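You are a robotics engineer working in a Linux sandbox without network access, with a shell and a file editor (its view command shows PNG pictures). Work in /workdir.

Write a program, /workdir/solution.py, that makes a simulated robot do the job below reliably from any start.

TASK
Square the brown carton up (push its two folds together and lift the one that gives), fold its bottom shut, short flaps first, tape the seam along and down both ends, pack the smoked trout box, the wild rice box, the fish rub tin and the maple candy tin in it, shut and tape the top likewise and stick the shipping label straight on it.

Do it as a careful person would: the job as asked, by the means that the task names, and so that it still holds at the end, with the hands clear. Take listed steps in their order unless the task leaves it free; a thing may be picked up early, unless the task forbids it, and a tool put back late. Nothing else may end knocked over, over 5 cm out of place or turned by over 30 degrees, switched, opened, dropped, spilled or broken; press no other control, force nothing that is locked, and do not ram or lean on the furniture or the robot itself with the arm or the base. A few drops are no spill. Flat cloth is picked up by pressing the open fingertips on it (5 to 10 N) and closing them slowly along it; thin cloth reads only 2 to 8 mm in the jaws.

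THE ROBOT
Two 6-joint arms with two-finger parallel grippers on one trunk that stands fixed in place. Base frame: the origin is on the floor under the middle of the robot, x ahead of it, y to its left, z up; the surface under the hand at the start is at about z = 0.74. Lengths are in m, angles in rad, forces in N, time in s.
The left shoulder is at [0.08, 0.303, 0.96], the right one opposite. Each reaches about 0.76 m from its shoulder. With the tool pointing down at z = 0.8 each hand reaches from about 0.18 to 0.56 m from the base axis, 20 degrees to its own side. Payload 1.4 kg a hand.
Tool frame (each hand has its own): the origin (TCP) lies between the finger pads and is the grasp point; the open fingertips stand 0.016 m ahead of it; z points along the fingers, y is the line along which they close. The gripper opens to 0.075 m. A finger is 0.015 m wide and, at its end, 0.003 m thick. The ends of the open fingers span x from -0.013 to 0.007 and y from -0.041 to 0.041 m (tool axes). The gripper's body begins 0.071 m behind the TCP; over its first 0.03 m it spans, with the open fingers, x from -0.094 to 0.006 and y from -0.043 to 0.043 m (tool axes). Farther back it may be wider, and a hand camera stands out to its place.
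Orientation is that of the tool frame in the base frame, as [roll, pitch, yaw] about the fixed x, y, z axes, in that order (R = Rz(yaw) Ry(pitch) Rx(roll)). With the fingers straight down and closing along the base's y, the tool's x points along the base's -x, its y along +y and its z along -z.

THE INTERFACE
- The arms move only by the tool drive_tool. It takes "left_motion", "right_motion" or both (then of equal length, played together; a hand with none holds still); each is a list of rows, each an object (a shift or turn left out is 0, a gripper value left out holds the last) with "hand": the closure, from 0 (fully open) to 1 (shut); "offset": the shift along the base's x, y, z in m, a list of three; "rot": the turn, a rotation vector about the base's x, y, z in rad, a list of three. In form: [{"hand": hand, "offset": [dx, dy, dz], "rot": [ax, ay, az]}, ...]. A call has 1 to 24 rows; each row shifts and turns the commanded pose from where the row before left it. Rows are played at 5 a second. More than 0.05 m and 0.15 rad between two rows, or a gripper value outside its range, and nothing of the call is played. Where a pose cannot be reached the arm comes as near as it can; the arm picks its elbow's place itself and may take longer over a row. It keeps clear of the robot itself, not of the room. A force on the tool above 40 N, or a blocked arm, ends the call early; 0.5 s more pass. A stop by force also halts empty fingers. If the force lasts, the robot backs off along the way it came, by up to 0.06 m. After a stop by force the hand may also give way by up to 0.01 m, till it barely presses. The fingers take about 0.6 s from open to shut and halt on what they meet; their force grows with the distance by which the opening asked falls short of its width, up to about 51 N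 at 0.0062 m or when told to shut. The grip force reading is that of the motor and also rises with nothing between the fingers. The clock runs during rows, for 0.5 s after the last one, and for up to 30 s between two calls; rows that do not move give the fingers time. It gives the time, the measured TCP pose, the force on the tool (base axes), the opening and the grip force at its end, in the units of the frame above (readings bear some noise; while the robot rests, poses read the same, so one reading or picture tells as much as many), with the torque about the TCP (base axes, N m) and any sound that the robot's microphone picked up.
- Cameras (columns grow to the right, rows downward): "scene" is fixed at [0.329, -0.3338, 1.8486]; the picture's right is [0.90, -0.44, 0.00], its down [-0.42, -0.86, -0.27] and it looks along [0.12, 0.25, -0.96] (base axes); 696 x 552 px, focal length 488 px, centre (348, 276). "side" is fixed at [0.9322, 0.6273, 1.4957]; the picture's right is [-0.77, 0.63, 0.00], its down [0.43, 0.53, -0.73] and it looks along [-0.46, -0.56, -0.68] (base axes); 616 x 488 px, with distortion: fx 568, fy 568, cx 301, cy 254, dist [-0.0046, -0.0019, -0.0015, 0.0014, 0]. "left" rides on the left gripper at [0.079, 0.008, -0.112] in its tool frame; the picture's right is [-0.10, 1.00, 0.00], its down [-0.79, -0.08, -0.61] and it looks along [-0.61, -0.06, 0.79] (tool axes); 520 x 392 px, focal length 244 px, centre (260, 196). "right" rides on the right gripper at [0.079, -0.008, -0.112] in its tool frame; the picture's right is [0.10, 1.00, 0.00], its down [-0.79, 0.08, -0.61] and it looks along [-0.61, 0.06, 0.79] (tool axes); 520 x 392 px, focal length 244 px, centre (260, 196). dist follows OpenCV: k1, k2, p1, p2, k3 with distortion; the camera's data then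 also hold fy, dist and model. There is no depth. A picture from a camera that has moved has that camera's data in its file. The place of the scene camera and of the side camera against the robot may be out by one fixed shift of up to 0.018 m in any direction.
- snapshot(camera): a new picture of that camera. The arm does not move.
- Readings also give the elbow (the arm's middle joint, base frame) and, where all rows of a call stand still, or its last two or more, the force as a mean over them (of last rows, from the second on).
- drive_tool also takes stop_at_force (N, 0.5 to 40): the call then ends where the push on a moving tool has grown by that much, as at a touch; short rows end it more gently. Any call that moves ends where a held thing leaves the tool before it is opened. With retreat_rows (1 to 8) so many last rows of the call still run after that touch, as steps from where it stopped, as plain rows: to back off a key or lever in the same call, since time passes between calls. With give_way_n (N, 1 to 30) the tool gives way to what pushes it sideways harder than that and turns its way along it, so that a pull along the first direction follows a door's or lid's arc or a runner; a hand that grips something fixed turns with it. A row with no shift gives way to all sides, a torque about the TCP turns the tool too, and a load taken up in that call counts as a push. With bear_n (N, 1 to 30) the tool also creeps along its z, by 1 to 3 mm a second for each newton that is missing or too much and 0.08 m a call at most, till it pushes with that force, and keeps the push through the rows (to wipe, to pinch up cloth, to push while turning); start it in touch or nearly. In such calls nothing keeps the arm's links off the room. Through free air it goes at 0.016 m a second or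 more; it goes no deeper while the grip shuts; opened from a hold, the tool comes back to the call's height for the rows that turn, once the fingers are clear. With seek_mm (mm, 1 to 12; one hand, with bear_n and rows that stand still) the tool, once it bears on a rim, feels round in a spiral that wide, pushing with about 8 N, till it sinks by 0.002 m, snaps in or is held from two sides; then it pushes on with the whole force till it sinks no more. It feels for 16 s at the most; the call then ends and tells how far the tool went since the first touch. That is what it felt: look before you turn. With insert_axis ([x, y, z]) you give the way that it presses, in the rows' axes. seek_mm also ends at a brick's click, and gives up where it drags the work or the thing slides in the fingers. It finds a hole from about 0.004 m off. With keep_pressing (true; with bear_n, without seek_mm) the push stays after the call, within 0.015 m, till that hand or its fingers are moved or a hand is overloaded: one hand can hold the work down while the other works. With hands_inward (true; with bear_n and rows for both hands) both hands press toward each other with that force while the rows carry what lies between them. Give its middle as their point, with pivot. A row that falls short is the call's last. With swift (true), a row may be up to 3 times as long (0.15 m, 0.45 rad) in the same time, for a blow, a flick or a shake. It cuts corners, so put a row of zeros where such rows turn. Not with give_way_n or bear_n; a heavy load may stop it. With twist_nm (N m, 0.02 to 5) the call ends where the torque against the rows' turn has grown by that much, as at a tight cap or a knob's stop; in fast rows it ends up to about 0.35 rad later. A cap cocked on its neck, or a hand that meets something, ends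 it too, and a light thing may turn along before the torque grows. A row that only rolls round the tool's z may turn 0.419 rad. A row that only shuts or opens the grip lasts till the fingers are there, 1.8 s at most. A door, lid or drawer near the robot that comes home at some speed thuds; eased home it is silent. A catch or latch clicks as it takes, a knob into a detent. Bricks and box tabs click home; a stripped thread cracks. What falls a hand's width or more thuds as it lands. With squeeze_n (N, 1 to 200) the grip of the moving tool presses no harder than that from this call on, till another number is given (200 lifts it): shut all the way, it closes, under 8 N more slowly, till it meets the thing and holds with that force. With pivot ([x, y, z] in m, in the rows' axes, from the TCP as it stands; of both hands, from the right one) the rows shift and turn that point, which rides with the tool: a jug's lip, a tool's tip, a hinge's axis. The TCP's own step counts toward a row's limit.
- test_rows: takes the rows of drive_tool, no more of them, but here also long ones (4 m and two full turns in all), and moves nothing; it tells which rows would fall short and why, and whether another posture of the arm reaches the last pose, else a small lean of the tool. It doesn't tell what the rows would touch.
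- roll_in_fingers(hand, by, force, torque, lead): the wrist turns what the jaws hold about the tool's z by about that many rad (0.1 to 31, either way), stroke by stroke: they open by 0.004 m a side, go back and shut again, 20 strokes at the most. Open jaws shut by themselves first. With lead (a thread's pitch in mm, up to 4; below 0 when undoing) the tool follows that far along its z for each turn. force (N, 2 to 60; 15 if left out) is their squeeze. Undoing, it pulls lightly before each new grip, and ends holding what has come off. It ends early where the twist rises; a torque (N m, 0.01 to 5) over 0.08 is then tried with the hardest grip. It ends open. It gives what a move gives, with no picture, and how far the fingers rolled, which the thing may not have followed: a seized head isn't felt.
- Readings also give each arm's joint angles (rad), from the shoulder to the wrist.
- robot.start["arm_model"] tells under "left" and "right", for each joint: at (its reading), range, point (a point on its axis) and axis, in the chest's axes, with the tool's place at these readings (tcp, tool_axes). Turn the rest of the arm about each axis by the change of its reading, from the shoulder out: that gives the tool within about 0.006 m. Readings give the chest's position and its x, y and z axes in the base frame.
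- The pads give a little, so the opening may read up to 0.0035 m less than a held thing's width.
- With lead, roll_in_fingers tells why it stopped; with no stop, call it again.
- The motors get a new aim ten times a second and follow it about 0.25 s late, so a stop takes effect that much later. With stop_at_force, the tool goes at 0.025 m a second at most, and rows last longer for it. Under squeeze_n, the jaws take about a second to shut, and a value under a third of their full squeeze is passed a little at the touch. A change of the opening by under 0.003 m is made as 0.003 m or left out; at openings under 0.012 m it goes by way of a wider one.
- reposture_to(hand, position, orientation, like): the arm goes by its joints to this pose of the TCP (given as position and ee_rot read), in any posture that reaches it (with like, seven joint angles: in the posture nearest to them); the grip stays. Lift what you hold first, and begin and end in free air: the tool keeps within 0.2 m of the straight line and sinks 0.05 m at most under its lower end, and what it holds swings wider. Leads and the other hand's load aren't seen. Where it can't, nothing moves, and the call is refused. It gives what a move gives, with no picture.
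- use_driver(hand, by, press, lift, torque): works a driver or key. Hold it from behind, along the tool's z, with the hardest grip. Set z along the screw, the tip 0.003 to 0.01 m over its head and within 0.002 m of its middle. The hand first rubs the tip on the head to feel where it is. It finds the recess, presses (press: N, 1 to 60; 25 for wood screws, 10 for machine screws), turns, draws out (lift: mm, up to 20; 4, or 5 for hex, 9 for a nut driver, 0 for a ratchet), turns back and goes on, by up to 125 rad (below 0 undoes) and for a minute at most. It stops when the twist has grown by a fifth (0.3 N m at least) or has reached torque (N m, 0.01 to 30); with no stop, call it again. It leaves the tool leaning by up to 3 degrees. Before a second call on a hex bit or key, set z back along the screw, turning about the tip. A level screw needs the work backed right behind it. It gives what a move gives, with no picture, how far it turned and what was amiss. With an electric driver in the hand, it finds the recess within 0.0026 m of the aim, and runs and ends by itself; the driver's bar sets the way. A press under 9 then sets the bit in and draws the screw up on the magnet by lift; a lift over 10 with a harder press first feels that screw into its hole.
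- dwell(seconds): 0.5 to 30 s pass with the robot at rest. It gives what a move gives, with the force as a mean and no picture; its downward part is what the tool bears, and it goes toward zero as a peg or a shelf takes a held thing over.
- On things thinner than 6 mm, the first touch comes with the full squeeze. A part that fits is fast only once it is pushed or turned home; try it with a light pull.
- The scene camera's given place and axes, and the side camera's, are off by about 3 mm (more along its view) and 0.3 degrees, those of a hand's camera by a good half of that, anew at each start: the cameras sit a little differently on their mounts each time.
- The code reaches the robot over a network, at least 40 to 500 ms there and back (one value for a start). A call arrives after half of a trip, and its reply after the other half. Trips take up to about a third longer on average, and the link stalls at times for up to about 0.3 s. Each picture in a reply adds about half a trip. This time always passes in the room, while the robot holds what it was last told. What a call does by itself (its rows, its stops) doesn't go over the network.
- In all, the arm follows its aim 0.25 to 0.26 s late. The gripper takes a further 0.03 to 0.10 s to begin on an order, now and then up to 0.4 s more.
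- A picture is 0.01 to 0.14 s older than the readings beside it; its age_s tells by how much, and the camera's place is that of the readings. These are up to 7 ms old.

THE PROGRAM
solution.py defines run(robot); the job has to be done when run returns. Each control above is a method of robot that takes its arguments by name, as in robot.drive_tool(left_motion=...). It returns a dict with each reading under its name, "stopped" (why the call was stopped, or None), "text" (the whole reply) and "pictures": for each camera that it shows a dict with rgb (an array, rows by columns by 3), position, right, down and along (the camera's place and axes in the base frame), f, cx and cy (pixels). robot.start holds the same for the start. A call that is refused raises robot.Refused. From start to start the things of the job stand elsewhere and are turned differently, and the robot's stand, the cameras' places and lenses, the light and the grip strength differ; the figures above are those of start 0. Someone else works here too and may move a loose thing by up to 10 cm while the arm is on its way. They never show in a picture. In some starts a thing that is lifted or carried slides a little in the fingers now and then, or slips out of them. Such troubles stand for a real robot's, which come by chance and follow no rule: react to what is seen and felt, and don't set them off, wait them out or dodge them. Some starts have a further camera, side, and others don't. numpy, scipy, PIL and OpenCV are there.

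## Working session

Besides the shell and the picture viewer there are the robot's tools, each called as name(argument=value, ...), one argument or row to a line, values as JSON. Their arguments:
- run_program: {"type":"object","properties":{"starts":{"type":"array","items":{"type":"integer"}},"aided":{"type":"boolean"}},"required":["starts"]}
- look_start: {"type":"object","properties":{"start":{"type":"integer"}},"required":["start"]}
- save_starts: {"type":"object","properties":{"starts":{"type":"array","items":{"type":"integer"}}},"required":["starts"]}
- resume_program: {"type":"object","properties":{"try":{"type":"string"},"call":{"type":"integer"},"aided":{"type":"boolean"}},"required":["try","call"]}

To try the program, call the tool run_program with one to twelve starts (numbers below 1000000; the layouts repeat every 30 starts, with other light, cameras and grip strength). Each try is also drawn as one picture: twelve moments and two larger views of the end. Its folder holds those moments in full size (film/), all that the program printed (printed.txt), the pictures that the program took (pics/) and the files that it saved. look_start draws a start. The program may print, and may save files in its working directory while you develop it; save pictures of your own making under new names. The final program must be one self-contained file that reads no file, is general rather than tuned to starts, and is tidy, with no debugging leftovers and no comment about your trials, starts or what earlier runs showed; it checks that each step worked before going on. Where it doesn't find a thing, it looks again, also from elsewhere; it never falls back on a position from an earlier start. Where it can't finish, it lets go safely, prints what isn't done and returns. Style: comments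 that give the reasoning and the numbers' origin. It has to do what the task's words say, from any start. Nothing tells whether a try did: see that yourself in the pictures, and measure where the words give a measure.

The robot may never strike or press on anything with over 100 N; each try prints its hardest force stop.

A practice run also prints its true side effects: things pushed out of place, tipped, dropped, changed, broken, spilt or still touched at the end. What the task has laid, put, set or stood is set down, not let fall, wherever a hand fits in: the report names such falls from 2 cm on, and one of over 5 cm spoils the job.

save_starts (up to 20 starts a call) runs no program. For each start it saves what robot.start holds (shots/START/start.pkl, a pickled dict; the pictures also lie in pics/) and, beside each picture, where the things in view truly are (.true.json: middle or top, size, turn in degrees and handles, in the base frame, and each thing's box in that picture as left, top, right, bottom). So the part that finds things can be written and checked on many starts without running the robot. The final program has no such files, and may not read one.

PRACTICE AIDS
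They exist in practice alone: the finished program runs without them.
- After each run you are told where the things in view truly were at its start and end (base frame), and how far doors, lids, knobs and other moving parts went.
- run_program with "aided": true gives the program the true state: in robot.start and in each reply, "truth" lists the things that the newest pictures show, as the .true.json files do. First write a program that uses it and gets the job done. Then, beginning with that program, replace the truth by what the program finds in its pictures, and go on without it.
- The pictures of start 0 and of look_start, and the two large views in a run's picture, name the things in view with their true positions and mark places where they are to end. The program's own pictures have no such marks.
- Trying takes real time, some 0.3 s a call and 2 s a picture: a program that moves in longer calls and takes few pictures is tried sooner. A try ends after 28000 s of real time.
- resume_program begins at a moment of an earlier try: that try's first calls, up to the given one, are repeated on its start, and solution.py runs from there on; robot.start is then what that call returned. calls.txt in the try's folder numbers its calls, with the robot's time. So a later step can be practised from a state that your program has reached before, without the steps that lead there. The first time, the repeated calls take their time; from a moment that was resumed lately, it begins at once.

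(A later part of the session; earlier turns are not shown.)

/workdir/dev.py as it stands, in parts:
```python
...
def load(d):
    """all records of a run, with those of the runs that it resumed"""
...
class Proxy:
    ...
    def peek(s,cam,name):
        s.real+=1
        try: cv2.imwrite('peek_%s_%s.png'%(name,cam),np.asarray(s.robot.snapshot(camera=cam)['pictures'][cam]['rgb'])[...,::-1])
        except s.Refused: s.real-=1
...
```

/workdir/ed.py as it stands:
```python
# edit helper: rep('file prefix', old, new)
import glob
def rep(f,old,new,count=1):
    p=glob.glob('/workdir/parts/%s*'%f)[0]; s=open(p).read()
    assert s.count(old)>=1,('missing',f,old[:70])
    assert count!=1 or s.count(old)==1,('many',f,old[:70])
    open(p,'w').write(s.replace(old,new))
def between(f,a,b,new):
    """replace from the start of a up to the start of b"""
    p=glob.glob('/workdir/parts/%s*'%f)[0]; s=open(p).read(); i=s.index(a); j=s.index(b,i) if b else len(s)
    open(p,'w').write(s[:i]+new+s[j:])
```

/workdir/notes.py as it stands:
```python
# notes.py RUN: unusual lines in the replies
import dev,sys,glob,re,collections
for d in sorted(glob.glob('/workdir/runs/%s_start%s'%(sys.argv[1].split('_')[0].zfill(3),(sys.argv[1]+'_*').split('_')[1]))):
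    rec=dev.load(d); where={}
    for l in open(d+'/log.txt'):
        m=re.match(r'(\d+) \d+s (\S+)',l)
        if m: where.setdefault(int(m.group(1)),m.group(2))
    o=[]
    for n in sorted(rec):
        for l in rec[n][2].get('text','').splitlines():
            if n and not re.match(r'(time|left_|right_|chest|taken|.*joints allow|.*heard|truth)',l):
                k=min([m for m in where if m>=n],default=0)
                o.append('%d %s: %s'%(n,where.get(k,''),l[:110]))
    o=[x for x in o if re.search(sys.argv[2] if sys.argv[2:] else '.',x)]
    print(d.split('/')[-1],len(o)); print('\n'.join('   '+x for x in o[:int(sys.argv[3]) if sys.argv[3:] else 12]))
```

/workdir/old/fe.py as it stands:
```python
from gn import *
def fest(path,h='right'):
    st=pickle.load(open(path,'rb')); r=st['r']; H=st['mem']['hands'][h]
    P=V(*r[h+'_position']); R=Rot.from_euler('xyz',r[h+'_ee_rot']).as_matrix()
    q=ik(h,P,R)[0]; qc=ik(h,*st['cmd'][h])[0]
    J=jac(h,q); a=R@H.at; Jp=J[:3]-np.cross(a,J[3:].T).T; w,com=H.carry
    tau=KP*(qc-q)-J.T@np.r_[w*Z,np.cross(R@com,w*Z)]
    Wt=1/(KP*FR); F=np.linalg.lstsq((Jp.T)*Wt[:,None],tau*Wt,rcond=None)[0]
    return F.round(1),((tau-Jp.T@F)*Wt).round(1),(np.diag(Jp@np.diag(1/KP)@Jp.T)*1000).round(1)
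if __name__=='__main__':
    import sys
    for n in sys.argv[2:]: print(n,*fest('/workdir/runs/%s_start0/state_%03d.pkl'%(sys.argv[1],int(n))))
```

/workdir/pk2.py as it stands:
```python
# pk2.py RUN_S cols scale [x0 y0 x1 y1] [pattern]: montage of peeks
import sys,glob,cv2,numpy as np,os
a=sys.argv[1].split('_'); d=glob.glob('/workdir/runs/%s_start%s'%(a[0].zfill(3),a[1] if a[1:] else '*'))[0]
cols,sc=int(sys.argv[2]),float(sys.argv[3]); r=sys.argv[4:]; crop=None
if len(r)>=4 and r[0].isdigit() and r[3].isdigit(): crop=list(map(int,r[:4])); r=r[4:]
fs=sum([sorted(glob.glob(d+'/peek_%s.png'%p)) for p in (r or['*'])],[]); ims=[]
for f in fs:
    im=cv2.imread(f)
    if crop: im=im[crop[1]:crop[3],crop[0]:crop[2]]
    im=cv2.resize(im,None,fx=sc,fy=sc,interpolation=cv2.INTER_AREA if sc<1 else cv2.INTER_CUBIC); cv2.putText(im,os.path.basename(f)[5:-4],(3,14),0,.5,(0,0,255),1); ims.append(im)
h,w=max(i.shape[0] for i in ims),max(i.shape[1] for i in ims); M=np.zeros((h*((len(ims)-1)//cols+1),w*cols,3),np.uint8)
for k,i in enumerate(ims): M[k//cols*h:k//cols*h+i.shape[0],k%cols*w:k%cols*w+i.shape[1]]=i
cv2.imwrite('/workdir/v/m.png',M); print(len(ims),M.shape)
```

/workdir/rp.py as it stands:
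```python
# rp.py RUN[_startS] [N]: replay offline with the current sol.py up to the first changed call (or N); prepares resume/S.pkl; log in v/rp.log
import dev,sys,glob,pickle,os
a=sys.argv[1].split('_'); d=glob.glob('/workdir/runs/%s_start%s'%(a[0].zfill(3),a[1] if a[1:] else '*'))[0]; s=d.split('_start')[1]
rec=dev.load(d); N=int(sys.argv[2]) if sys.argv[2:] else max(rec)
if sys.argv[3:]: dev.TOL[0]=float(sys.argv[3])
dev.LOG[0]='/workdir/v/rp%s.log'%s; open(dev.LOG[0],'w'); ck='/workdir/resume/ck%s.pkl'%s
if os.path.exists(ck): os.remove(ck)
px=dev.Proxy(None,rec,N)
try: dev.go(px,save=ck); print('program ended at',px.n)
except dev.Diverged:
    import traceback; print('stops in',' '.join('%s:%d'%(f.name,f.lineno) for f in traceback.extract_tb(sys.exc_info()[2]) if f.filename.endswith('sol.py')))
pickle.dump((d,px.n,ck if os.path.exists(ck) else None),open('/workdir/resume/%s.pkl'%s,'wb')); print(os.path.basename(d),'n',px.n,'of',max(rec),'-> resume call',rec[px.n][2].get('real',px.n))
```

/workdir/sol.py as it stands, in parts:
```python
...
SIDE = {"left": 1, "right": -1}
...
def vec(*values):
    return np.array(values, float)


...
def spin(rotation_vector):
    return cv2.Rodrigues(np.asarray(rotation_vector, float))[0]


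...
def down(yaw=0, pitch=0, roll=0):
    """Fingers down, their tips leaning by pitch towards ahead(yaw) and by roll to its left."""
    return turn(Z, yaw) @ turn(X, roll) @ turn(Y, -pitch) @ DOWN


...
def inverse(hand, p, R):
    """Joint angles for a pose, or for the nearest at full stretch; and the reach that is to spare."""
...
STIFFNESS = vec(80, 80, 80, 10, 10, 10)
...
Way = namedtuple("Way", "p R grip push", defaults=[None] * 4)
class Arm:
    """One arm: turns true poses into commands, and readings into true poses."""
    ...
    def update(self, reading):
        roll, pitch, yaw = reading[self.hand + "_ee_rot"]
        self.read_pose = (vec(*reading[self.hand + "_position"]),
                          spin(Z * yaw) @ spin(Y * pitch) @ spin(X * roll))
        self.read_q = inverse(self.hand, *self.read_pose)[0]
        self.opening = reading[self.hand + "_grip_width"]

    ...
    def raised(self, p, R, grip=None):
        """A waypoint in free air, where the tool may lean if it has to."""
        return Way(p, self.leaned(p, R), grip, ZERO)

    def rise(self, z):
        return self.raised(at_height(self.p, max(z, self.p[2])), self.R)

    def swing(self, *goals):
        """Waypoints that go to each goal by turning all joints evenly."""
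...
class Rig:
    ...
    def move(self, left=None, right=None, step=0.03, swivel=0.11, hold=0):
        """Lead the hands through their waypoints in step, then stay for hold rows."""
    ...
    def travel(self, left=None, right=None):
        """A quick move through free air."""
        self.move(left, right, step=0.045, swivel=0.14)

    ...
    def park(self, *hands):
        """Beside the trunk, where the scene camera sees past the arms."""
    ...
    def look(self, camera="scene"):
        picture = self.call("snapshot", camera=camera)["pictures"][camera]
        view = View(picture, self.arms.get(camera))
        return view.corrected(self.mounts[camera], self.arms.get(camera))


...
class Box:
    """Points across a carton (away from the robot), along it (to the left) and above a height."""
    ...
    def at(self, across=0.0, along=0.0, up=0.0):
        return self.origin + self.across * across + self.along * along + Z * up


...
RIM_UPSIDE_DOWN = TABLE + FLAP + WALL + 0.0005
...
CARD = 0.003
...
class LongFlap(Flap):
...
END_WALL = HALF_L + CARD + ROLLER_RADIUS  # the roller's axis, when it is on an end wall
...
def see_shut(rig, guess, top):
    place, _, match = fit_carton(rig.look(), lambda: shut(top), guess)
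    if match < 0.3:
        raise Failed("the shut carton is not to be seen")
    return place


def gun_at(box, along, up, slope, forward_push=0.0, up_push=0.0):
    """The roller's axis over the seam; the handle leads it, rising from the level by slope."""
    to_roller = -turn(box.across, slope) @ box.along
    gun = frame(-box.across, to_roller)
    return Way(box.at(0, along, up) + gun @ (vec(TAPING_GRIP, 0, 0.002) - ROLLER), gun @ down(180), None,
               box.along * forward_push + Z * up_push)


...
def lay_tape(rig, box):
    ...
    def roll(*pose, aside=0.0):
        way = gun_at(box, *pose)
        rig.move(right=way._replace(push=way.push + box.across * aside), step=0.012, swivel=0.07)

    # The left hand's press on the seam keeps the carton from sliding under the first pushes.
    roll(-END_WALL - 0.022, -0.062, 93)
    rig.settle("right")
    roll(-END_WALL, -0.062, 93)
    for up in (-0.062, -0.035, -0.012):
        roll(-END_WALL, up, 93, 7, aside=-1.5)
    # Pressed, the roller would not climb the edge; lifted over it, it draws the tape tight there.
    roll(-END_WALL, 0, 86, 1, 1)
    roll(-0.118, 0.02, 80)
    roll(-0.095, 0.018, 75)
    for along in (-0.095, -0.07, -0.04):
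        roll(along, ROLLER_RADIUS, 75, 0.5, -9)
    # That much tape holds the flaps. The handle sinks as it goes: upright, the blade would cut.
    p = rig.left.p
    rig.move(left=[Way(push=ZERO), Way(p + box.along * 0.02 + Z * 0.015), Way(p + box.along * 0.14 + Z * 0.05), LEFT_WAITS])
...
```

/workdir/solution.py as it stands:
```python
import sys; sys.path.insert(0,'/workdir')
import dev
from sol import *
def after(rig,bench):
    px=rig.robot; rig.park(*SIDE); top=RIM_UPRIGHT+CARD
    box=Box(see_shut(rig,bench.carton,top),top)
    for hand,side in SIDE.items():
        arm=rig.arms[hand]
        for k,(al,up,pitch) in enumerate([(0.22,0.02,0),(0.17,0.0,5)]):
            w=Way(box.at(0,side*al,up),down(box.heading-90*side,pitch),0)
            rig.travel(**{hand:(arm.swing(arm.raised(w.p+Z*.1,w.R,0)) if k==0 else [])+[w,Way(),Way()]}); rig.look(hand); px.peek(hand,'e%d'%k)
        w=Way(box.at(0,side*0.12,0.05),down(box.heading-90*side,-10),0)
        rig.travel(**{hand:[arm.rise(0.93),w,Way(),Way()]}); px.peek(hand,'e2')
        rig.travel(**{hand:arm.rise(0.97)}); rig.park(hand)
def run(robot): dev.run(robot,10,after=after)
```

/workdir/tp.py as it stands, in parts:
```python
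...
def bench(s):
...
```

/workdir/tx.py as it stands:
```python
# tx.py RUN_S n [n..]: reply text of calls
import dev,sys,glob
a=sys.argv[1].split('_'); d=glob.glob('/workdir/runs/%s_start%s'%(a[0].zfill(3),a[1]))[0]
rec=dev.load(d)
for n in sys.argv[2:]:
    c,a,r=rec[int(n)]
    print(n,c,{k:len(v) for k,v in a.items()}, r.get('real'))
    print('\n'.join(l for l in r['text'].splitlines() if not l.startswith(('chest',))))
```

View /workdir/v/m.png

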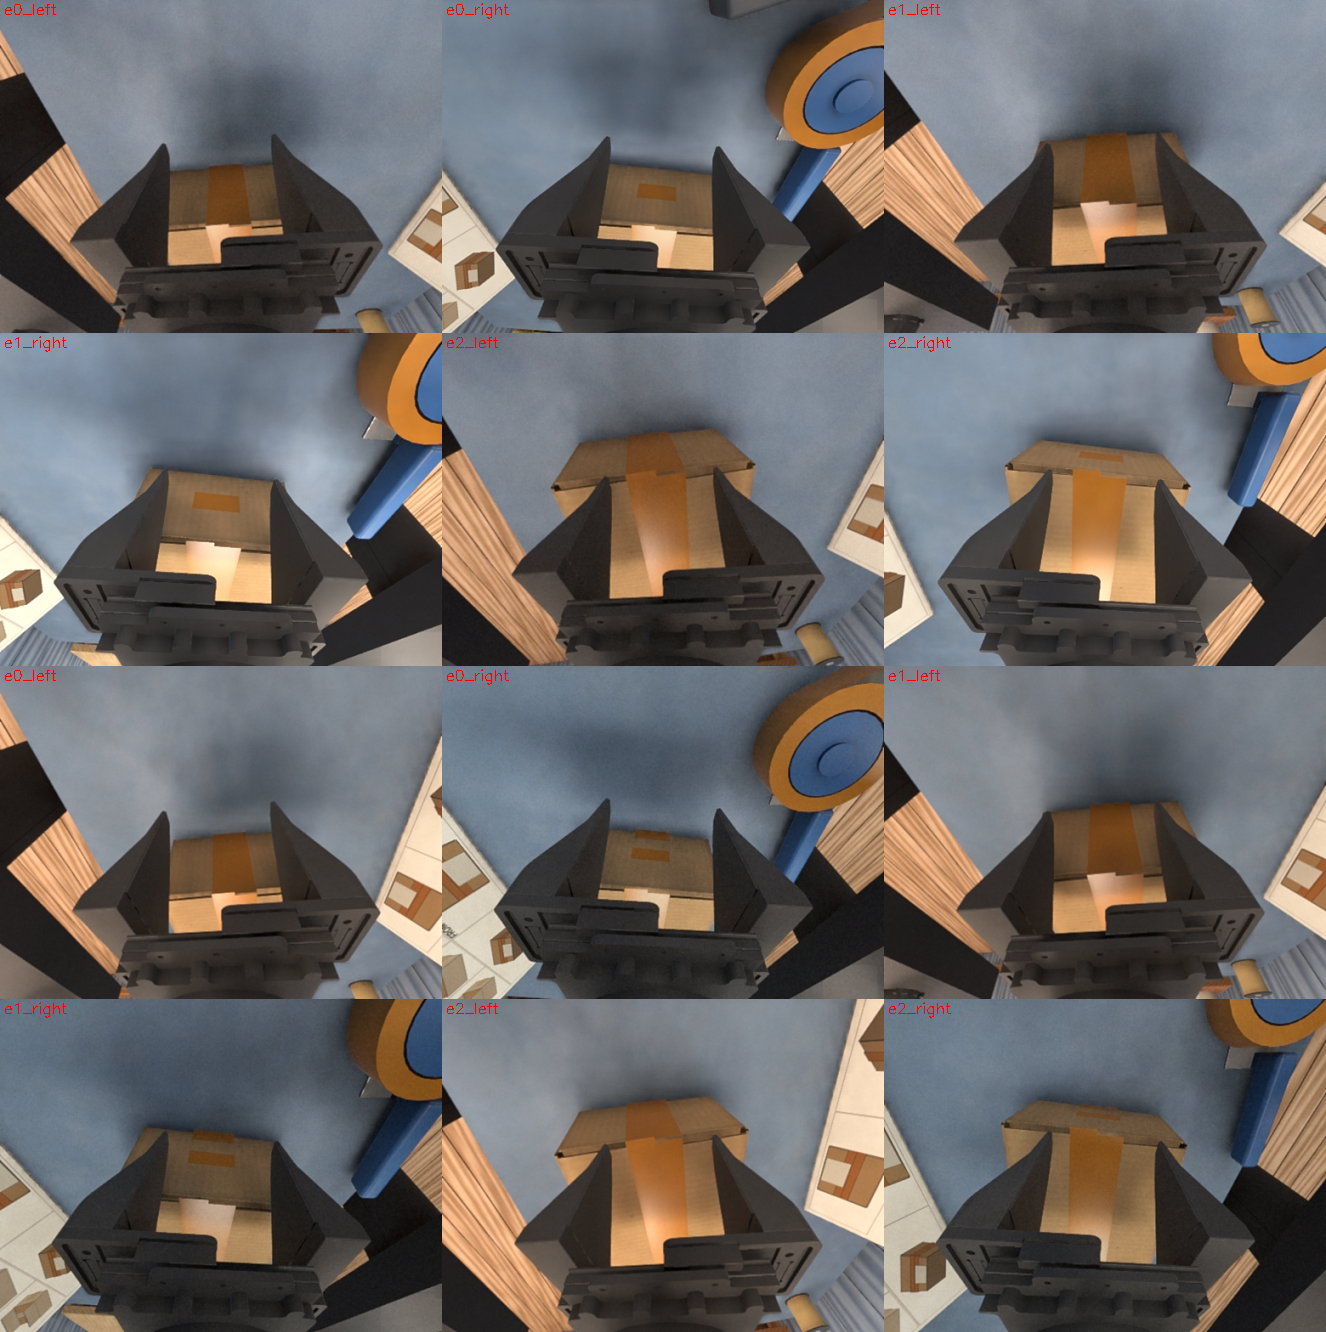

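```bash
cd /workdir && for s in 0 2 5 14 16 19 22; do echo "== $s"; grep -E 'lay_tape:17(19|21|23) ' runs/089_start$s/log.txt | sed 's/ [0-9]*s lay_tape:17/ /; s/ w2[0-9.]*//; s/ [BT]\[[^]]*\]//; s/ t90 w9[0-9]//; s/ w9[0-9]//' | cut -c1-120; done | head -80; cat fe.py
```

```text
== 0
225 19 R[0,-1,-3 r1] c 442,-108,871 h-1.5 G 427,-279,1102 y60 t91 
226 21 R[0,1,-3 r1] c 442,-108,871 h-1.5 G 427,-277,1102 y59 t92 
227 21 R[-3,4,-17 r3]  G 426,-274,1114 y123 t89 
228 21 R[-3,4,-18 r3]  G 425,-273,1136 y122 t89 
229 23 R[0,6,6 r2]  G 423,-245,1178 y-34 t94 
459 19 R[1,-1,1 r0]  G 455,-283,1026 y55 t92 
460 21 R[0,1,-1 r1]  G 454,-281,1024 y61 t92 heard: rip, snap, rip
461 21 R[-5,1,-17 r3]  G 452,-281,1035 y120 t89 heard: snap, rip
462 21 R[-5,2,-19 r4]  G 451,-281,1056 y127 t88 
463 23 R[0,6,8 r3]  G 448,-248,1101 y-28 t94 
== 2
254 19 R[0,1,0 r1] c 448,-108,871 h-0.3 G 439,-278,1102 y60 t92 
255 21 R[0,3,-1 r0] c 448,-108,871 h-0.3 G 439,-277,1101 y55 t92 
256 21 R[-5,3,-14 r3]  G 436,-276,1114 y114 t89 
257 21 R[-5,4,-14 r3]  G 435,-276,1137 y117 t89 
258 23 R[-1,6,7 r2]  G 434,-246,1171 y-36 t93 heard: rip
480 19 R[0,-2,1 r1]  G 454,-281,1023 y65 t92 
481 21 R[-1,-1,1 r1]  G 453,-281,1022 y68 t92 heard: rip
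482 21 R[-5,-2,-17 r3]  G 452,-281,1031 y123 t88 
483 21 R[-4,-1,-19 r3]  G 452,-281,1052 y125 t88 
484 23 R[1,6,7 r3]  G 450,-244,1097 y-34 t94 heard: snap, rip
== 5
264 19 R[-1,-4,0 r1] c 448,-105,871 h0.3 G 435,-274,1108 y45 t92 
265 21 R[-1,-3,0 r1] c 448,-105,871 h0.3 G 435,-272,1107 y39 t92 heard: rip
266 21 R[-4,-2,-14 r3] D80  G 434,-271,1119 y99 t90 
267 21 R[-5,-1,-16 r3] D82  G 433,-270,1141 y105 t90 
268 23 R[-1,4,3 r2]  G 432,-237,1178 y-34 t94 heard: rip
494 19 R[0,-3,-1 r1]  G 454,-274,1025 y43 t92 
495 21 R[-1,-2,0 r1]  G 453,-273,1025 y45 t92 heard: rip
496 21 R[-7,-2,-15 r3]  G 450,-273,1037 y122 t89 heard: snap, rip
497 21 R[-7,-2,-17 r4]  G 449,-273,1058 y133 t89 
498 23 R[0,6,8 r2]  G 448,-236,1101 y-33 t94 
== 14
268 19 R[-1,0,-2 r1] c 444,-109,871 h-1.0 G 434,-283,1102 y58 t92 
269 21 R[0,4,-4 r1] c 444,-108,871 h-1.0 G 435,-280,1100 y68 t91 
270 21 R[-3,5,-17 r3] c 444,-108,871 h-1.0 G 434,-279,1113 y118 t89 heard: rip
271 21 R[-3,5,-15 r3]  G 433,-279,1138 y116 t89 
272 23 R[1,5,6 r2]  G 431,-250,1177 y-41 t93 heard: rip
508 19 R[1,1,5 r1]  G 449,-280,1027 y49 t92 
509 21 R[-2,3,1 r1]  G 448,-278,1022 y64 t92 heard: rip
510 21 R[-5,3,-16 r3]  G 446,-278,1031 y126 t88 
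511 21 R[-5,4,-18 r3]  G 446,-278,1053 y130 t88 
512 23 R[1,4,11 r3]  G 443,-248,1101 y-31 t94 
== 16
245 19 R[0,-1,-1 r0] c 444,-112,871 h0.8 G 432,-286,1101 y26 t96 
246 21 R[-2,3,-4 r1] c 444,-112,871 h0.8 G 431,-284,1097 y33 t96 
247 21 R[-3,3,-17 r3]  G 431,-284,1111 y48 t93 heard: rip
248 21 R[-3,3,-16 r3]  G 430,-283,1135 y47 t93 
249 23 R[0,4,6 r2]  G 426,-253,1175 y-18 t98 heard: rip
482 19 R[0,0,0 r1]  G 445,-283,1025 y63 t92 
483 21 R[-2,2,-2 r2]  G 444,-282,1023 y71 t91 heard: rip
484 21 R[-6,2,-15 r4]  G 442,-282,1036 y114 t89 
485 21 R[-6,2,-17 r4]  G 440,-282,1057 y111 t89 
486 23 R[0,3,9 r3]  G 439,-252,1101 y-31 t94 
== 19
219 19 R[-2,-2,-2 r1] c 443,-113,871 h-3.1 G 428,-286,1103 y52 t92 
220 21 R[-2,2,-2 r1] c 443,-113,871 h-3.1 G 428,-282,1103 y57 t92 
221 21 R[-5,3,-14 r3]  G 427,-281,1117 y103 t89 heard: rip
222 21 R[-5,3,-15 r3]  G 426,-281,1140 y104 t89 heard: rip
223 23 R[0,1,2 r2]  G 428,-255,1175 y-45 t93 
461 19 R[-2,0,2 r1]  G 450,-276,1026 y60 t92 
462 21 R[-2,1,2 r1]  G 450,-276,1025 y61 t92 heard: rip, snap, rip
463 21 R[-6,1,-16 r4]  G 449,-276,1034 y127 t88 
464 21 R[-5,0,-18 r4]  G 449,-275,1055 y127 t88 
465 23 R[-1,5,11 r3]  G 445,-243,1102 y-33 t94 heard: snap, rip
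== 22
211 19 R[1,-4,1 r1] c 442,-106,871 h1.3 G 437,-276,1105 y55 t92 
212 21 R[1,-2,0 r1] c 442,-106,871 h1.3 G 437,-275,1103 y54 t92 
213 21 R[-3,-2,-14 r3] D80  G 435,-274,1116 y112 t89 heard: rip
214 21 R[-2,-1,-14 r3] D82  G 436,-274,1138 y121 t89 
215 23 R[1,5,6 r2]  G 432,-239,1176 y-37 t93 heard: rip
451 19 R[1,-2,0 r1]  G 453,-274,1023 y44 t92 
452 21 R[-1,-1,-3 r1]  G 452,-274,1019 y58 t91 heard: rip
453 21 R[-4,-1,-17 r3]  G 451,-274,1032 y130 t89 
454 21 R[-3,-1,-18 r4]  G 451,-273,1054 y136 t88 
455 23 R[2,6,10 r3]  G 449,-239,1100 y-27 t95 heard: snap, ripcat: fe.py: No such file or directory
```

```bash
cd /workdir && cat > wf.py <<'E'
# wf.py RUN_S from to : right-arm force readings and lead
import dev,sys,glob,re
from sol import *
np.set_printoptions(precision=1,suppress=True,linewidth=200)
for spec in sys.argv[1:]:
    r_,s_,a,b=spec.split('_'); d=glob.glob('/workdir/runs/%s_start%s'%(r_.zfill(3),s_))[0]; rec=dev.load(d)
    r0=rec[0][2]; A=Arm('right',r0); p,R=A.read_pose
    for n in range(1,int(b)+1):
        c,ar,r=rec[n]
        if c!='drive_tool': continue
        for row in ar.get('right_motion',[]): p=p+vec(*row['offset']); R=spin(vec(*row['rot']))@R
        A.update(r)
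        if r['stopped']: p,R=A.read_pose
        if n>=int(a):
            q=inverse('right',p,R)[0]
            print(s_,n,'F',vec(*r['right_contact_force']),'T',vec(*r['right_wrist_torque']).round(2).tolist(),'lead',((p-A.read_pose[0])*1e3).round(),'tau',((q-A.read_q)*STIFFNESS).round(2).tolist(),'q',np.degrees(q).round(),' '.join(l[7:] for l in r['text'].splitlines() if 'heard' in l))
E
./py wf.py 089_0_225_228 089_0_459_462 089_5_264_267 089_19_219_222 089_0_244_248
```

```text
0 225 F [-4.3 -2.4 -4.8] T [0.12, 0.09, 0.03] lead [ 6.  2. 46.] tau [1.0, -1.03, -2.71, -1.08, -0.19, -0.14] q [  7. -23.  63. -49.  -9.   4.] 
0 226 F [-0.4 -9.  -2.2] T [-1.13, 0.04, 0.13] lead [ 2. 40. 43.] tau [3.2, -0.96, -2.52, -0.95, 1.09, 1.32] q [  9. -23.  63. -48.  -1.  13.] 
0 227 F [-0.1 -6.1 -8.8] T [-1.09, -0.18, 0.06] lead [ 1. 37. 61.] tau [2.46, -2.51, -3.63, -1.12, 1.11, 1.4] q [  9. -28.  58. -38.  -1.  13.] 
0 228 F [-0.4 -6.7 -8.6] T [-1.05, -0.12, 0.08] lead [-1. 37. 63.] tau [2.55, -2.53, -4.22, -1.05, 1.09, 1.41] q [  9. -30.  54. -32.  -1.  14.] 
0 459 F [ 2.7 -0.9 -6. ] T [0.09, 0.04, 0.05] lead [ 4.  2. 44.] tau [0.97, -2.94, -0.81, -1.09, -0.16, -0.1] q [  2.   3.  69. -80.   1.   4.] 
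0 460 F [-0.2 -5.7 -1.4] T [-1.12, 0.04, -0.12] lead [-3. 41. 32.] tau [3.38, -2.71, -0.53, -0.65, 1.09, 1.32] q [  4.   3.  69. -78.   9.  13.] rip, snap, rip
0 461 F [ 0.2 -7.1 -7.6] T [-1.07, -0.12, -0.01] lead [ 4. 41. 52.] tau [3.32, -3.29, -2.9, -0.85, 1.09, 1.34] q [  4.  -6.  66. -66.   9.  14.] snap, rip
0 462 F [ 1.  -7.2 -7.9] T [-1.05, -0.11, 0.0] lead [ 3. 40. 55.] tau [3.19, -3.18, -3.17, -0.92, 1.1, 1.36] q [  4. -12.  63. -58.   9.  14.] 
5 264 F [-1.8 -1.7 -3.8] T [-0.01, 0.07, 0.08] lead [ 4.  6. 45.] tau [1.39, -1.04, -2.82, -0.99, -0.05, -0.06] q [  8. -23.  62. -49.  -7.  -0.] 
5 265 F [-0.3 -7.4 -5.3] T [-1.16, -0.13, -0.05] lead [-2. 45. 41.] tau [3.73, -0.96, -2.53, -0.87, 1.23, 1.46] q [ 10. -23.  63. -49.   2.   9.] rip
5 266 F [ 0.5 -7.5 -8.9] T [-1.12, -0.17, 0.02] lead [-3. 43. 59.] tau [3.57, -2.46, -3.71, -1.04, 1.18, 1.47] q [ 10. -28.  58. -39.   2.   9.] 
5 267 F [-0.1 -6.8 -7.1] T [-1.12, -0.13, -0.03] lead [-4. 42. 62.] tau [3.44, -2.26, -4.11, -1.06, 1.17, 1.48] q [ 10. -30.  53. -33.   2.   9.] 
19 219 F [-3.9 -2.1 -4.5] T [0.06, 0.09, 0.06] lead [ 7.  3. 45.] tau [0.96, 0.14, -2.97, -1.18, -0.13, -0.08] q [  7. -26.  64. -48.  -9.   4.] 
19 220 F [-1.1 -6.6 -4. ] T [-0.93, 0.05, -0.01] lead [ 3. 39. 43.] tau [3.28, 0.21, -2.86, -1.06, 1.02, 1.29] q [  9. -26.  64. -48.  -1.  13.] 
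19 221 F [ 0.2 -4.4 -7.9] T [-0.94, -0.08, -0.13] lead [ 1. 37. 59.] tau [3.25, -1.45, -3.73, -1.19, 0.98, 1.29] q [  9. -31.  59. -38.  -1.  13.] rip
19 222 F [-0.3 -3.7 -7. ] T [-0.94, -0.05, -0.13] lead [ 0. 37. 60.] tau [3.52, -1.24, -3.85, -1.22, 0.9, 1.29] q [  9. -33.  55. -32.  -1.  13.] rip
0 244 F [-1.6 -3.7 -2.7] T [0.25, -0.04, -0.02] lead [-1.  2. 16.] tau [0.18, -0.77, -1.23, -0.3, 0.03, -0.56] q [ 68.  81. -58. -26. -70. -88.] 
0 245 F [ 2.8  7.6 -7.2] T [0.23, 0.0, -0.08] lead [ 5. -0. 42.] tau [-0.63, -5.37, 0.6, -0.32, 0.15, -0.53] q [ 67.  75. -46. -32. -69. -88.] 
0 246 F [ 1.7 10.4 -7. ] T [0.49, -0.04, 0.04] lead [  7. -23.  29.] tau [-2.03, -3.85, 0.48, 0.04, -0.81, -0.74] q [ 66.  75. -45. -31. -76. -89.] rip
0 247 F [-4.9 -4.  -0.6] T [0.34, 0.02, -0.04] lead [  8. -20.  12.] tau [-2.08, -0.24, -2.24, 0.06, -0.78, -0.52] q [ 66.  82. -49. -33. -76. -88.] rip
0 248 F [ 2.3  4.3 -4.5] T [0.18, 0.0, -0.06] lead [-0.  5. 21.] tau [0.29, -1.3, -1.79, -0.23, 0.09, -0.5] q [ 68.  82. -52. -32. -69. -88.] 
```

```bash
cd /workdir && ls v | grep -v adj_ | head -60; grep -il leaf *.py | head
```

```text
a.png
b.png
c.png
m.png
m0.png
m2.png
o19
o2
o21
o23
rp0.log
rp19.log
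rp2.log
rp21.log
rp23.log
t_082_start19
t_082_start2
t_082_start21
t_082_start8
sol.py
```

```bash
cd /workdir && ./py -c "
import json,glob
for s in (19,2,0):
  for f in glob.glob('shots/%d/pics/*scene.true.json'%s):
    t=json.load(open(f)); t=t if isinstance(t,list) else t.get('things',t)
    print(s,[(x['name'],x.get('centre'),x.get('yaw')) for x in t if 'carton' not in x['name'] or 'leaf' in x['name']][-4:])
"; ls runs/089_start19/pics | head -40 | tr '\n' ' '; ./py -c "
import cv2,glob,numpy as np
fs=sorted(glob.glob('/workdir/runs/089_start19/pics/*_left.png'))[:10]
ims=[cv2.resize(cv2.imread(f),None,fx=.5,fy=.5) for f in fs]
cv2.imwrite('/workdir/v/m.png',np.vstack([np.hstack(ims[:5]),np.hstack(ims[5:])])); print([f[-12:] for f in fs])"
```

```text
19 [('fish rub tin', [0.401, 0.308, 0.759], -86.0), ('maple candy tin', [0.502, 0.335, 0.759], -58.0), ('shipping label', [0.459, -0.416, 0.815], -112.0), ('blue tape gun', [0.369, -0.238, 0.769], -6.0)]
2 [('maple candy tin', [0.607, 0.275, 0.759], 88.0), ('shipping label', [0.552, -0.555, 0.815], -110.0), ('blue tape gun', [0.405, -0.379, 0.769], 1.0), ('label feeder', [0.577, -0.564, 0.777], -110.0)]
0 [('fish rub tin', [0.491, 0.428, 0.759], 173.0), ('maple candy tin', [0.535, 0.306, 0.759], -6.0), ('shipping label', [0.385, -0.496, 0.815], -65.0), ('blue tape gun', [0.51, -0.295, 0.769], -8.0)]
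000_left.json 000_left.png 000_right.json 000_right.png 000_scene.json 000_scene.png 000_side.json 000_side.png 002_scene.json 002_scene.png 005_left.json 005_left.png 007_left.json 007_left.png 010_left.json 010_left.png 012_left.json 012_left.png 016_left.json 016_left.png 019_left.json 019_left.png 023_left.json 023_left.png 026_left.json 026_left.png 029_left.json 029_left.png 033_right.json 033_right.png 035_right.json 035_right.png 038_right.json 038_right.png 041_right.json 041_right.png 044_right.json 044_right.png 047_right.json 047_right.png ['000_left.png', '005_left.png', '007_left.png', '010_left.png', '012_left.png', '016_left.png', '019_left.png', '023_left.png', '026_left.png', '029_left.png']
```

View /workdir/v/m.png

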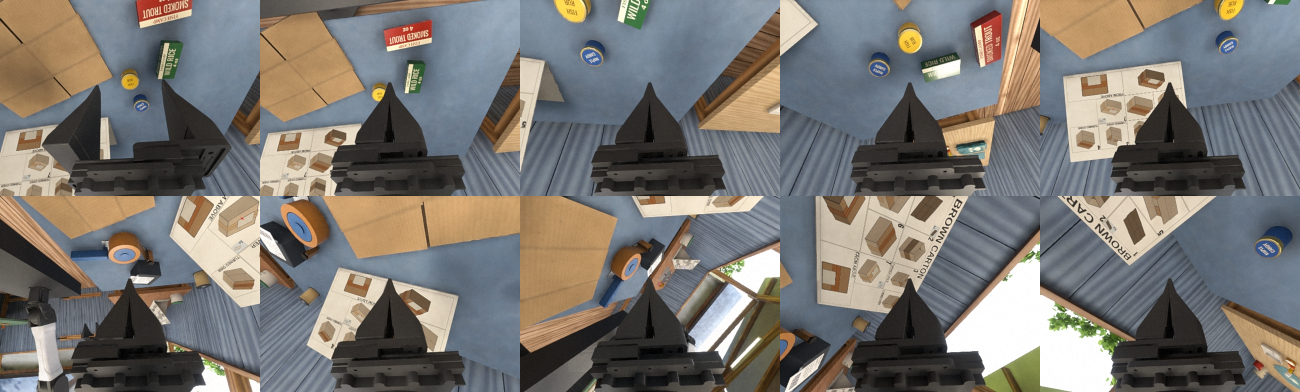

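```bash
cd /workdir && ./py -c "
import cv2,glob,numpy as np
a=cv2.imread('/workdir/runs/089_start19/pics/026_left.png')[0:240,60:360]
a=cv2.resize(a,None,fx=3,fy=3,interpolation=cv2.INTER_CUBIC); a=cv2.rotate(a,cv2.ROTATE_90_COUNTERCLOCKWISE)
b=cv2.imread('/workdir/runs/089_start19/pics/016_left.png')[0:220,330:520]
b=cv2.resize(b,None,fx=3,fy=3,interpolation=cv2.INTER_CUBIC)
M=np.zeros((900,720+570,3),np.uint8); M[:900,:720]=a; M[:660,720:]=b
cv2.imwrite('/workdir/v/m.png',M)"
```

```text
(no output)
```

View /workdir/v/m.png

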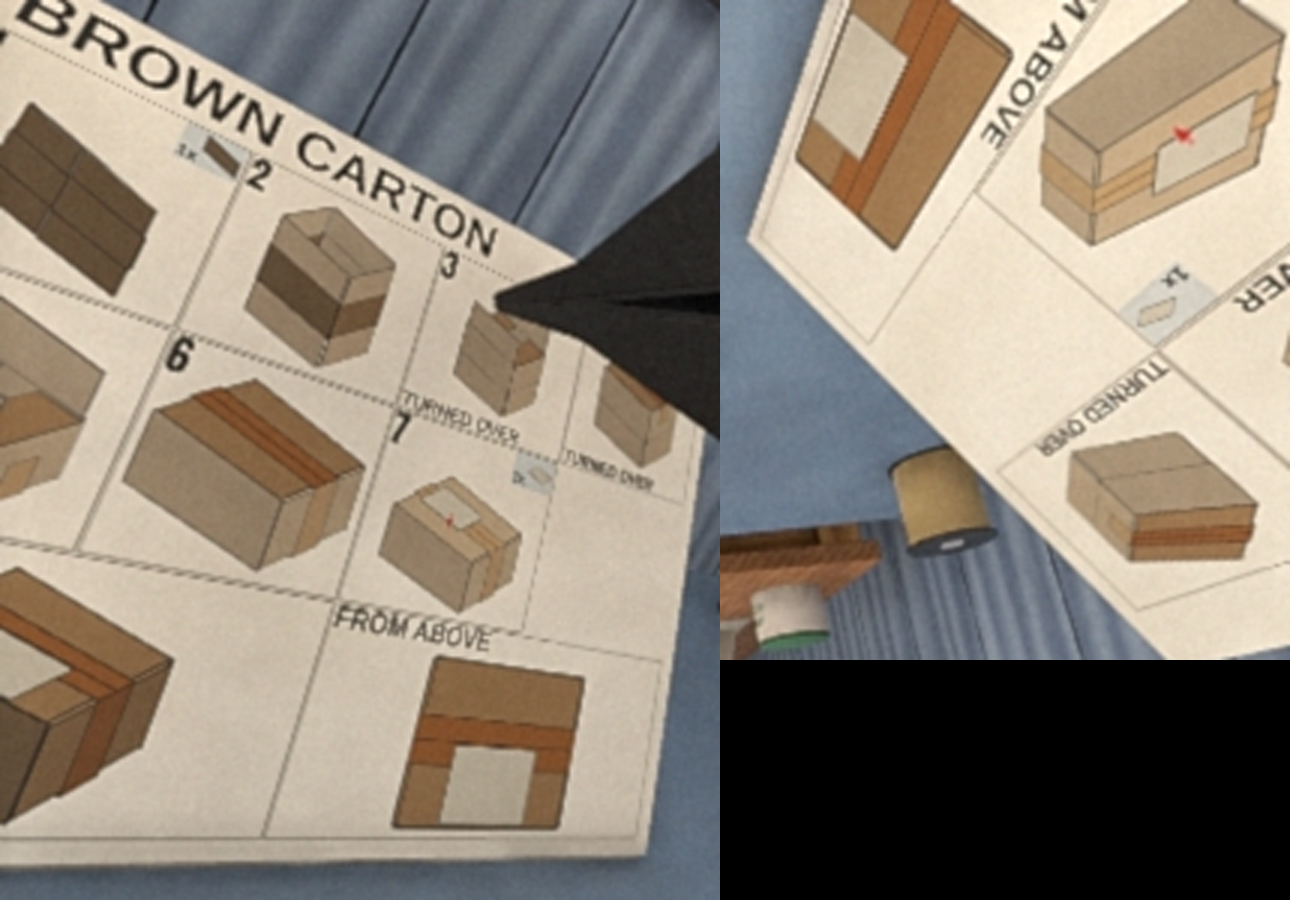

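```bash
cd /workdir
./py - <<'E'
from ed import *
rep('80','''    for up in (-0.062, -0.035, -0.012):
        roll(-END_WALL, up, 93, 7, aside=-1.5)
''','''    for up in (-0.062, -0.049, -0.036, -0.023, -0.011):
        roll(-END_WALL, up, 93, 1)
        rig.move(left=Way(push=-18 * Z - 4 * box.along), right=gun_at(box, -END_WALL, up, 93, 10, -2), hold=1)
        rig.move(left=Way(push=-18 * Z), right=gun_at(box, -END_WALL, up, 93, 1))
''')
E
./mk; for s in 0 23; do ./py rp.py 089_$s; done; cat > solution.py <<'E'
import sys; sys.path.insert(0,'/workdir')
import dev
from sol import *
def after(rig,bench):
    px=rig.robot; rig.park(*SIDE); top=RIM_UPSIDE_DOWN+CARD
    box=Box(see_shut(rig,bench.carton,top),top)
    for hand,side in SIDE.items():
        arm=rig.arms[hand]
        w=Way(box.at(0,side*.17,0),down(box.heading-90*side,5),0)
        rig.travel(**{hand:arm.swing(arm.raised(w.p+Z*.06,w.R,0))+[w,Way(),Way()]}); rig.look(hand); px.peek(hand,'e')
        rig.travel(**{hand:arm.rise(0.99)}); rig.park(hand)
def run(robot): dev.run(robot,6,after=after)
E
```

```text
stops in tape_bottom:1775 tape_seam:1763 lay_tape:1721 roll:1714 move:319 play:337 call:292
089_start0 n 225 of 554 -> resume call 225
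stops in tape_bottom:1775 tape_seam:1763 lay_tape:1721 roll:1714 move:319 play:337 call:292
089_start23 n 232 of 237 -> resume call 232
```

resume_program(
  try="089_start0",
  call=225,
  aided=true,
)

```text
start 0: the program ran to its end; ended at 635 s after 65 calls; force stops 0; side effects: none; picture: runs/092_start0/film.png
truly, at the start (base frame, m): brown carton middle [0.484, 0.089, 0.742], turned -100.0 degrees; smoked trout box middle [0.32, 0.256, 0.754], turned 103.0 degrees; brown carton inside top [0.441, 0.097, 0.823], turned -100.0 degrees; wild rice box middle [0.38, 0.427, 0.758], turned 137.0 degrees; fish rub tin middle [0.491, 0.428, 0.759], turned 173.0 degrees; maple candy tin middle [0.535, 0.306, 0.759], turned -6.0 degrees; shipping label middle [0.385, -0.496, 0.815], turned -65.0 degrees; brown carton back bottom flap middle [0.366, -0.052, 0.751], turned to 0.0 degrees (shut 90.0, open 0.0); brown carton back wall middle [0.456, -0.068, 0.751], turned to 178.0 degrees (shut 90.0, open 0.0); brown carton front bottom flap middle [0.395, 0.105, 0.742], turned to 0.0 degrees (shut 90.0, open 0.0); brown carton left bottom flap middle [0.404, 0.134, 0.748], turned to 0.0 degrees (shut 90.0, open 0.0); brown carton left wall middle [0.49, 0.119, 0.748], turned to 2.0 degrees (shut 90.0, open 0.0); brown carton back top flap middle [0.546, -0.084, 0.751], turned to 0.0 degrees (shut 90.0, open 0.0); brown carton front top flap middle [0.574, 0.073, 0.742], turned to 0.0 degrees (shut 90.0, open 0.0); brown carton left top flap middle [0.576, 0.104, 0.748], turned to 0.0 degrees (shut 90.0, open 0.0); blue tape gun middle [0.51, -0.295, 0.769], turned -8.0 degrees
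truly, at the end (base frame, m): brown carton middle [0.363, -0.108, 0.871], turned -92.0 degrees; smoked trout box middle [0.465, 0.528, 0.754], turned -1.0 degrees; brown carton inside top [0.445, -0.111, 0.916], turned -92.0 degrees; wild rice box middle [0.38, 0.427, 0.758], turned 137.0 degrees; fish rub tin middle [0.491, 0.428, 0.759], turned 173.0 degrees; maple candy tin middle [0.344, 0.338, 0.759], turned 13.0 degrees; shipping label middle [0.385, -0.496, 0.815], turned -65.0 degrees; blue tape gun middle [0.301, -0.339, 0.769], turned -85.0 degrees; label feeder middle [0.409, -0.485, 0.777], turned -65.0 degrees
truly, parts that move: brown carton back bottom flap turns from 90 (shut) to 0 (open) degrees: 0 at the start, -19.5 to 90.4 on the way, 90.1 at the end; brown carton back wall turns from 90 (shut) to 0 (open) degrees: 178 at the start, 45 to 178 on the way, 87.8 at the end; brown carton front bottom flap turns from 90 (shut) to 0 (open) degrees: 0 at the start, -1.5 to 90.4 on the way, 90.3 at the end; brown carton left bottom flap turns from 90 (shut) to 0 (open) degrees: 0 at the start, -5.2 to 127.9 on the way, 90 at the end; brown carton left wall turns from 90 (shut) to 0 (open) degrees: 2 at the start, 2 to 135 on the way, 92.2 at the end; brown carton back top flap turns from 90 (shut) to 0 (open) degrees: 0 at the start, -1 to 1.9 on the way, 1.6 at the end; brown carton front top flap turns from 90 (shut) to 0 (open) degrees: 0 at the start, -1.1 to 4.9 on the way, -1 at the end; brown carton left top flap turns from 90 (shut) to 0 (open) degrees: 0 at the start, 0 to 0 on the way, 0 at the end
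288 ok
```

resume_program(
  try="089_start23",
  call=232,
  aided=true,
)

```text
start 23: the program ran to its end; ended at 561 s after 64 calls; force stops 0; side effects: none; picture: runs/093_start23/film.png
truly, at the start (base frame, m): brown carton middle [0.488, 0.127, 0.742], turned -82.0 degrees; smoked trout box middle [0.529, 0.463, 0.754], turned 90.0 degrees; brown carton inside top [0.444, 0.121, 0.823], turned -82.0 degrees; wild rice box middle [0.359, 0.31, 0.758], turned -111.0 degrees; fish rub tin middle [0.364, 0.444, 0.759], turned 51.0 degrees; maple candy tin middle [0.599, 0.327, 0.759], turned -26.0 degrees; shipping label middle [0.354, -0.459, 0.815], turned -85.0 degrees; brown carton back bottom flap middle [0.42, -0.044, 0.751], turned to 0.0 degrees (shut 90.0, open 0.0); brown carton right bottom flap middle [0.428, -0.073, 0.745], turned to -0.0 degrees (shut 90.0, open 0.0); brown carton front bottom flap middle [0.398, 0.114, 0.742], turned to 0.0 degrees (shut 90.0, open 0.0); brown carton left bottom flap middle [0.397, 0.145, 0.748], turned to 0.0 degrees (shut 90.0, open 0.0); brown carton back wall middle [0.511, -0.031, 0.751], turned to 178.0 degrees (shut 90.0, open 0.0); brown carton right wall middle [0.515, -0.061, 0.745], turned to 2.0 degrees (shut 90.0, open 0.0); brown carton left wall middle [0.484, 0.157, 0.748], turned to 2.0 degrees (shut 90.0, open 0.0); blue tape gun middle [0.422, -0.255, 0.769], turned -23.0 degrees; brown carton left top flap middle [0.57, 0.169, 0.748], turned to 0.0 degrees (shut 90.0, open 0.0)
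truly, at the end (base frame, m): brown carton middle [0.362, -0.107, 0.871], turned -94.0 degrees; smoked trout box middle [0.529, 0.463, 0.754], turned 90.0 degrees; brown carton inside top [0.444, -0.114, 0.916], turned -94.0 degrees; wild rice box middle [0.402, 0.35, 0.758], turned 180.0 degrees; fish rub tin middle [0.364, 0.444, 0.759], turned 51.0 degrees; maple candy tin middle [0.433, 0.507, 0.759], turned -26.0 degrees; shipping label middle [0.354, -0.459, 0.815], turned -85.0 degrees; label feeder middle [0.38, -0.457, 0.777], turned -85.0 degrees; blue tape gun middle [0.287, -0.281, 0.769], turned -80.0 degrees
truly, parts that move: brown carton back bottom flap turns from 90 (shut) to 0 (open) degrees: 0 at the start, -19.5 to 90.7 on the way, 90.2 at the end; brown carton right bottom flap turns from 90 (shut) to 0 (open) degrees: -0 at the start, -0.5 to 156.6 on the way, 94.7 at the end; brown carton front bottom flap turns from 90 (shut) to 0 (open) degrees: 0 at the start, -1 to 90.3 on the way, 90.3 at the end; brown carton left bottom flap turns from 90 (shut) to 0 (open) degrees: 0 at the start, -5.7 to 128.1 on the way, 90 at the end; brown carton back wall turns from 90 (shut) to 0 (open) degrees: 178 at the start, 45 to 178 on the way, 87.7 at the end; brown carton right wall turns from 90 (shut) to 0 (open) degrees: 2 at the start, 2 to 135 on the way, 92.3 at the end; brown carton left wall turns from 90 (shut) to 0 (open) degrees: 2 at the start, 2 to 135 on the way, 92.3 at the end; brown carton left top flap turns from 90 (shut) to 0 (open) degrees: 0 at the start, 0 to 0 on the way, 0 at the end
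294 ok
```

```bash
cd /workdir && for r in 092_0 093_23; do ./lg $r 226 262 | grep -E 'lay_tape' | sed 's/ lay_tape:17/ /; s/ w2[0-9.]*//; s/ w5[0-9.]*//; s/ [BT]\[[^]]*\]//; s/ w9[0-9]//' | cut -c1-120 | head -22; done; ./py pk2.py 092_0 2 1 100 80 420 330 && cp v/m.png v/m0.png && ./py pk2.py 093_23 2 1 100 80 420 330 && ./py -c "
import cv2,numpy as np
cv2.imwrite('v/m.png',np.hstack([cv2.imread('v/m0.png'),cv2.imread('v/m.png')]))"
```

```text
226 21 R[0,1,-3 r1] G 428,-277,1102 y59 t92 
227 22 L[-4,0,8 r1] D96 R[1,4,-3 r1] G 428,-274,1100 y53 t91 
228 23 L[-3,0,8 r1] D97 R[1,2,-5 r1] G 428,-276,1100 y61 t91 
229 21 R[-1,1,-3 r0] G 426,-277,1115 y58 t92 
230 22 L[-4,0,8 r1] D96 R[-2,4,-5 r1] G 426,-273,1112 y67 t91 heard: rip
231 23 L[-2,1,9 r1] D98 R[-2,2,-5 r1] G 426,-275,1112 y70 t91 
232 21 R[-2,2,-3 r1] G 424,-276,1127 y54 t92 
233 22 L[-4,0,8 r1] D96 R[-2,4,-3 r1] G 424,-273,1126 y51 t91 heard: rip
234 23 L[-2,1,9 r1] D97 R[-2,2,-4 r1] G 424,-276,1126 y60 t91 
235 21 R[0,3,-3 r1] G 425,-276,1140 y55 t92 
236 22 L[-4,0,8 r1] D96 R[-1,5,-3 r1] G 425,-272,1139 y50 t91 heard: rip
237 23 L[-2,0,8 r1] D98 R[-1,3,-4 r1] G 425,-275,1139 y59 t91 
238 21 R[0,3,-3 r1] G 425,-275,1152 y53 t92 
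239 22 L[-4,0,8 r1] D96 R[-1,4,-5 r1] G 425,-273,1149 y63 t91 
240 23 L[-2,0,8 r1] D97 R[-1,3,-5 r1] G 425,-275,1150 y63 t91 
241 25 R[1,6,8 r3] G 423,-244,1179 y-29 t94 
242 26 R[1,0,-3 r0] G 426,-217,1187 y-81 t92 
243 27 R[1,-1,-3 r0] G 427,-174,1184 y-84 t92 
244 29 R[-1,1,-4 r1] G 428,-172,1170 y-91 t90 
245 29 R[0,-3,-4 r1] G 429,-151,1170 y-91 t90 heard: rip
246 29 R[0,-3,-5 r2] G 430,-121,1170 y-91 t90 heard: rip
248 32 L[-1,-1,-2 r0] G 430,-120,1170 y-91 t90 
229 17 R[0,0,-3 r1] c 443,-108,871 h-4.1 t90 G 422,-298,1097 y70 t91 
232 19 R[-1,-3,-1 r1] c 443,-108,871 h-4.1 t90 G 423,-279,1099 y61 t91 
233 21 R[0,-2,0 r1] c 443,-108,871 h-4.1 t90 G 423,-279,1099 y60 t92 
234 22 L[-3,1,9 r0] D97 R[1,1,-1 r1] D91 c 443,-108,871 h-4.1 t90 G 425,-275,1098 y58 t91 
235 23 L[-1,2,10 r1] D96 R[1,-1,-2 r1] c 443,-108,871 h-4.1 t90 G 425,-277,1097 y62 t91 
236 21 R[1,-1,2 r1] G 423,-278,1114 y55 t92 
237 22 L[-3,1,9 r0] D97 R[0,0,1 r1] D90 G 423,-276,1113 y58 t91 heard: rip
238 23 L[-1,1,10 r1] D97 R[0,-1,1 r1] 
239 21 R[1,-1,1 r1] G 423,-277,1126 y56 t92 
240 22 L[-3,1,9 r0] D97 R[1,0,0 r1] D91 G 423,-276,1124 y61 t91 heard: rip
241 23 L[-1,3,10 r1] D96 R[0,-1,0 r1] G 423,-277,1125 y60 t91 
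242 21 R[0,-1,1 r1] G 421,-277,1139 y56 t92 
243 22 L[-3,1,9 r0] D97 R[-1,0,1 r1] D90 G 421,-276,1139 y58 t91 heard: rip
244 23 L[-1,2,10 r1] D96 R[0,-1,2 r1] G 422,-277,1140 y58 t91 
245 21 R[1,-1,1 r1] G 422,-277,1151 y56 t92 
246 22 L[-3,1,9 r0] D97 R[1,0,2 r1] D89 G 422,-275,1151 y54 t92 
247 23 L[-1,2,10 r1] D96 R[0,0,1 r1] G 422,-277,1151 y58 t91 
248 25 R[2,4,10 r3] G 422,-245,1176 y-30 t94 
249 26 R[1,-2,1 r1] G 425,-218,1186 y-85 t91 
250 27 R[0,-2,-1 r0] G 428,-175,1181 y-90 t91 
251 29 R[0,0,-1 r1] G 429,-173,1171 y-94 t90 heard: rip
252 29 R[0,-3,-2 r1] G 431,-150,1170 y-94 t90 heard: rip
2 (250, 640, 3)
2 (250, 640, 3)
```

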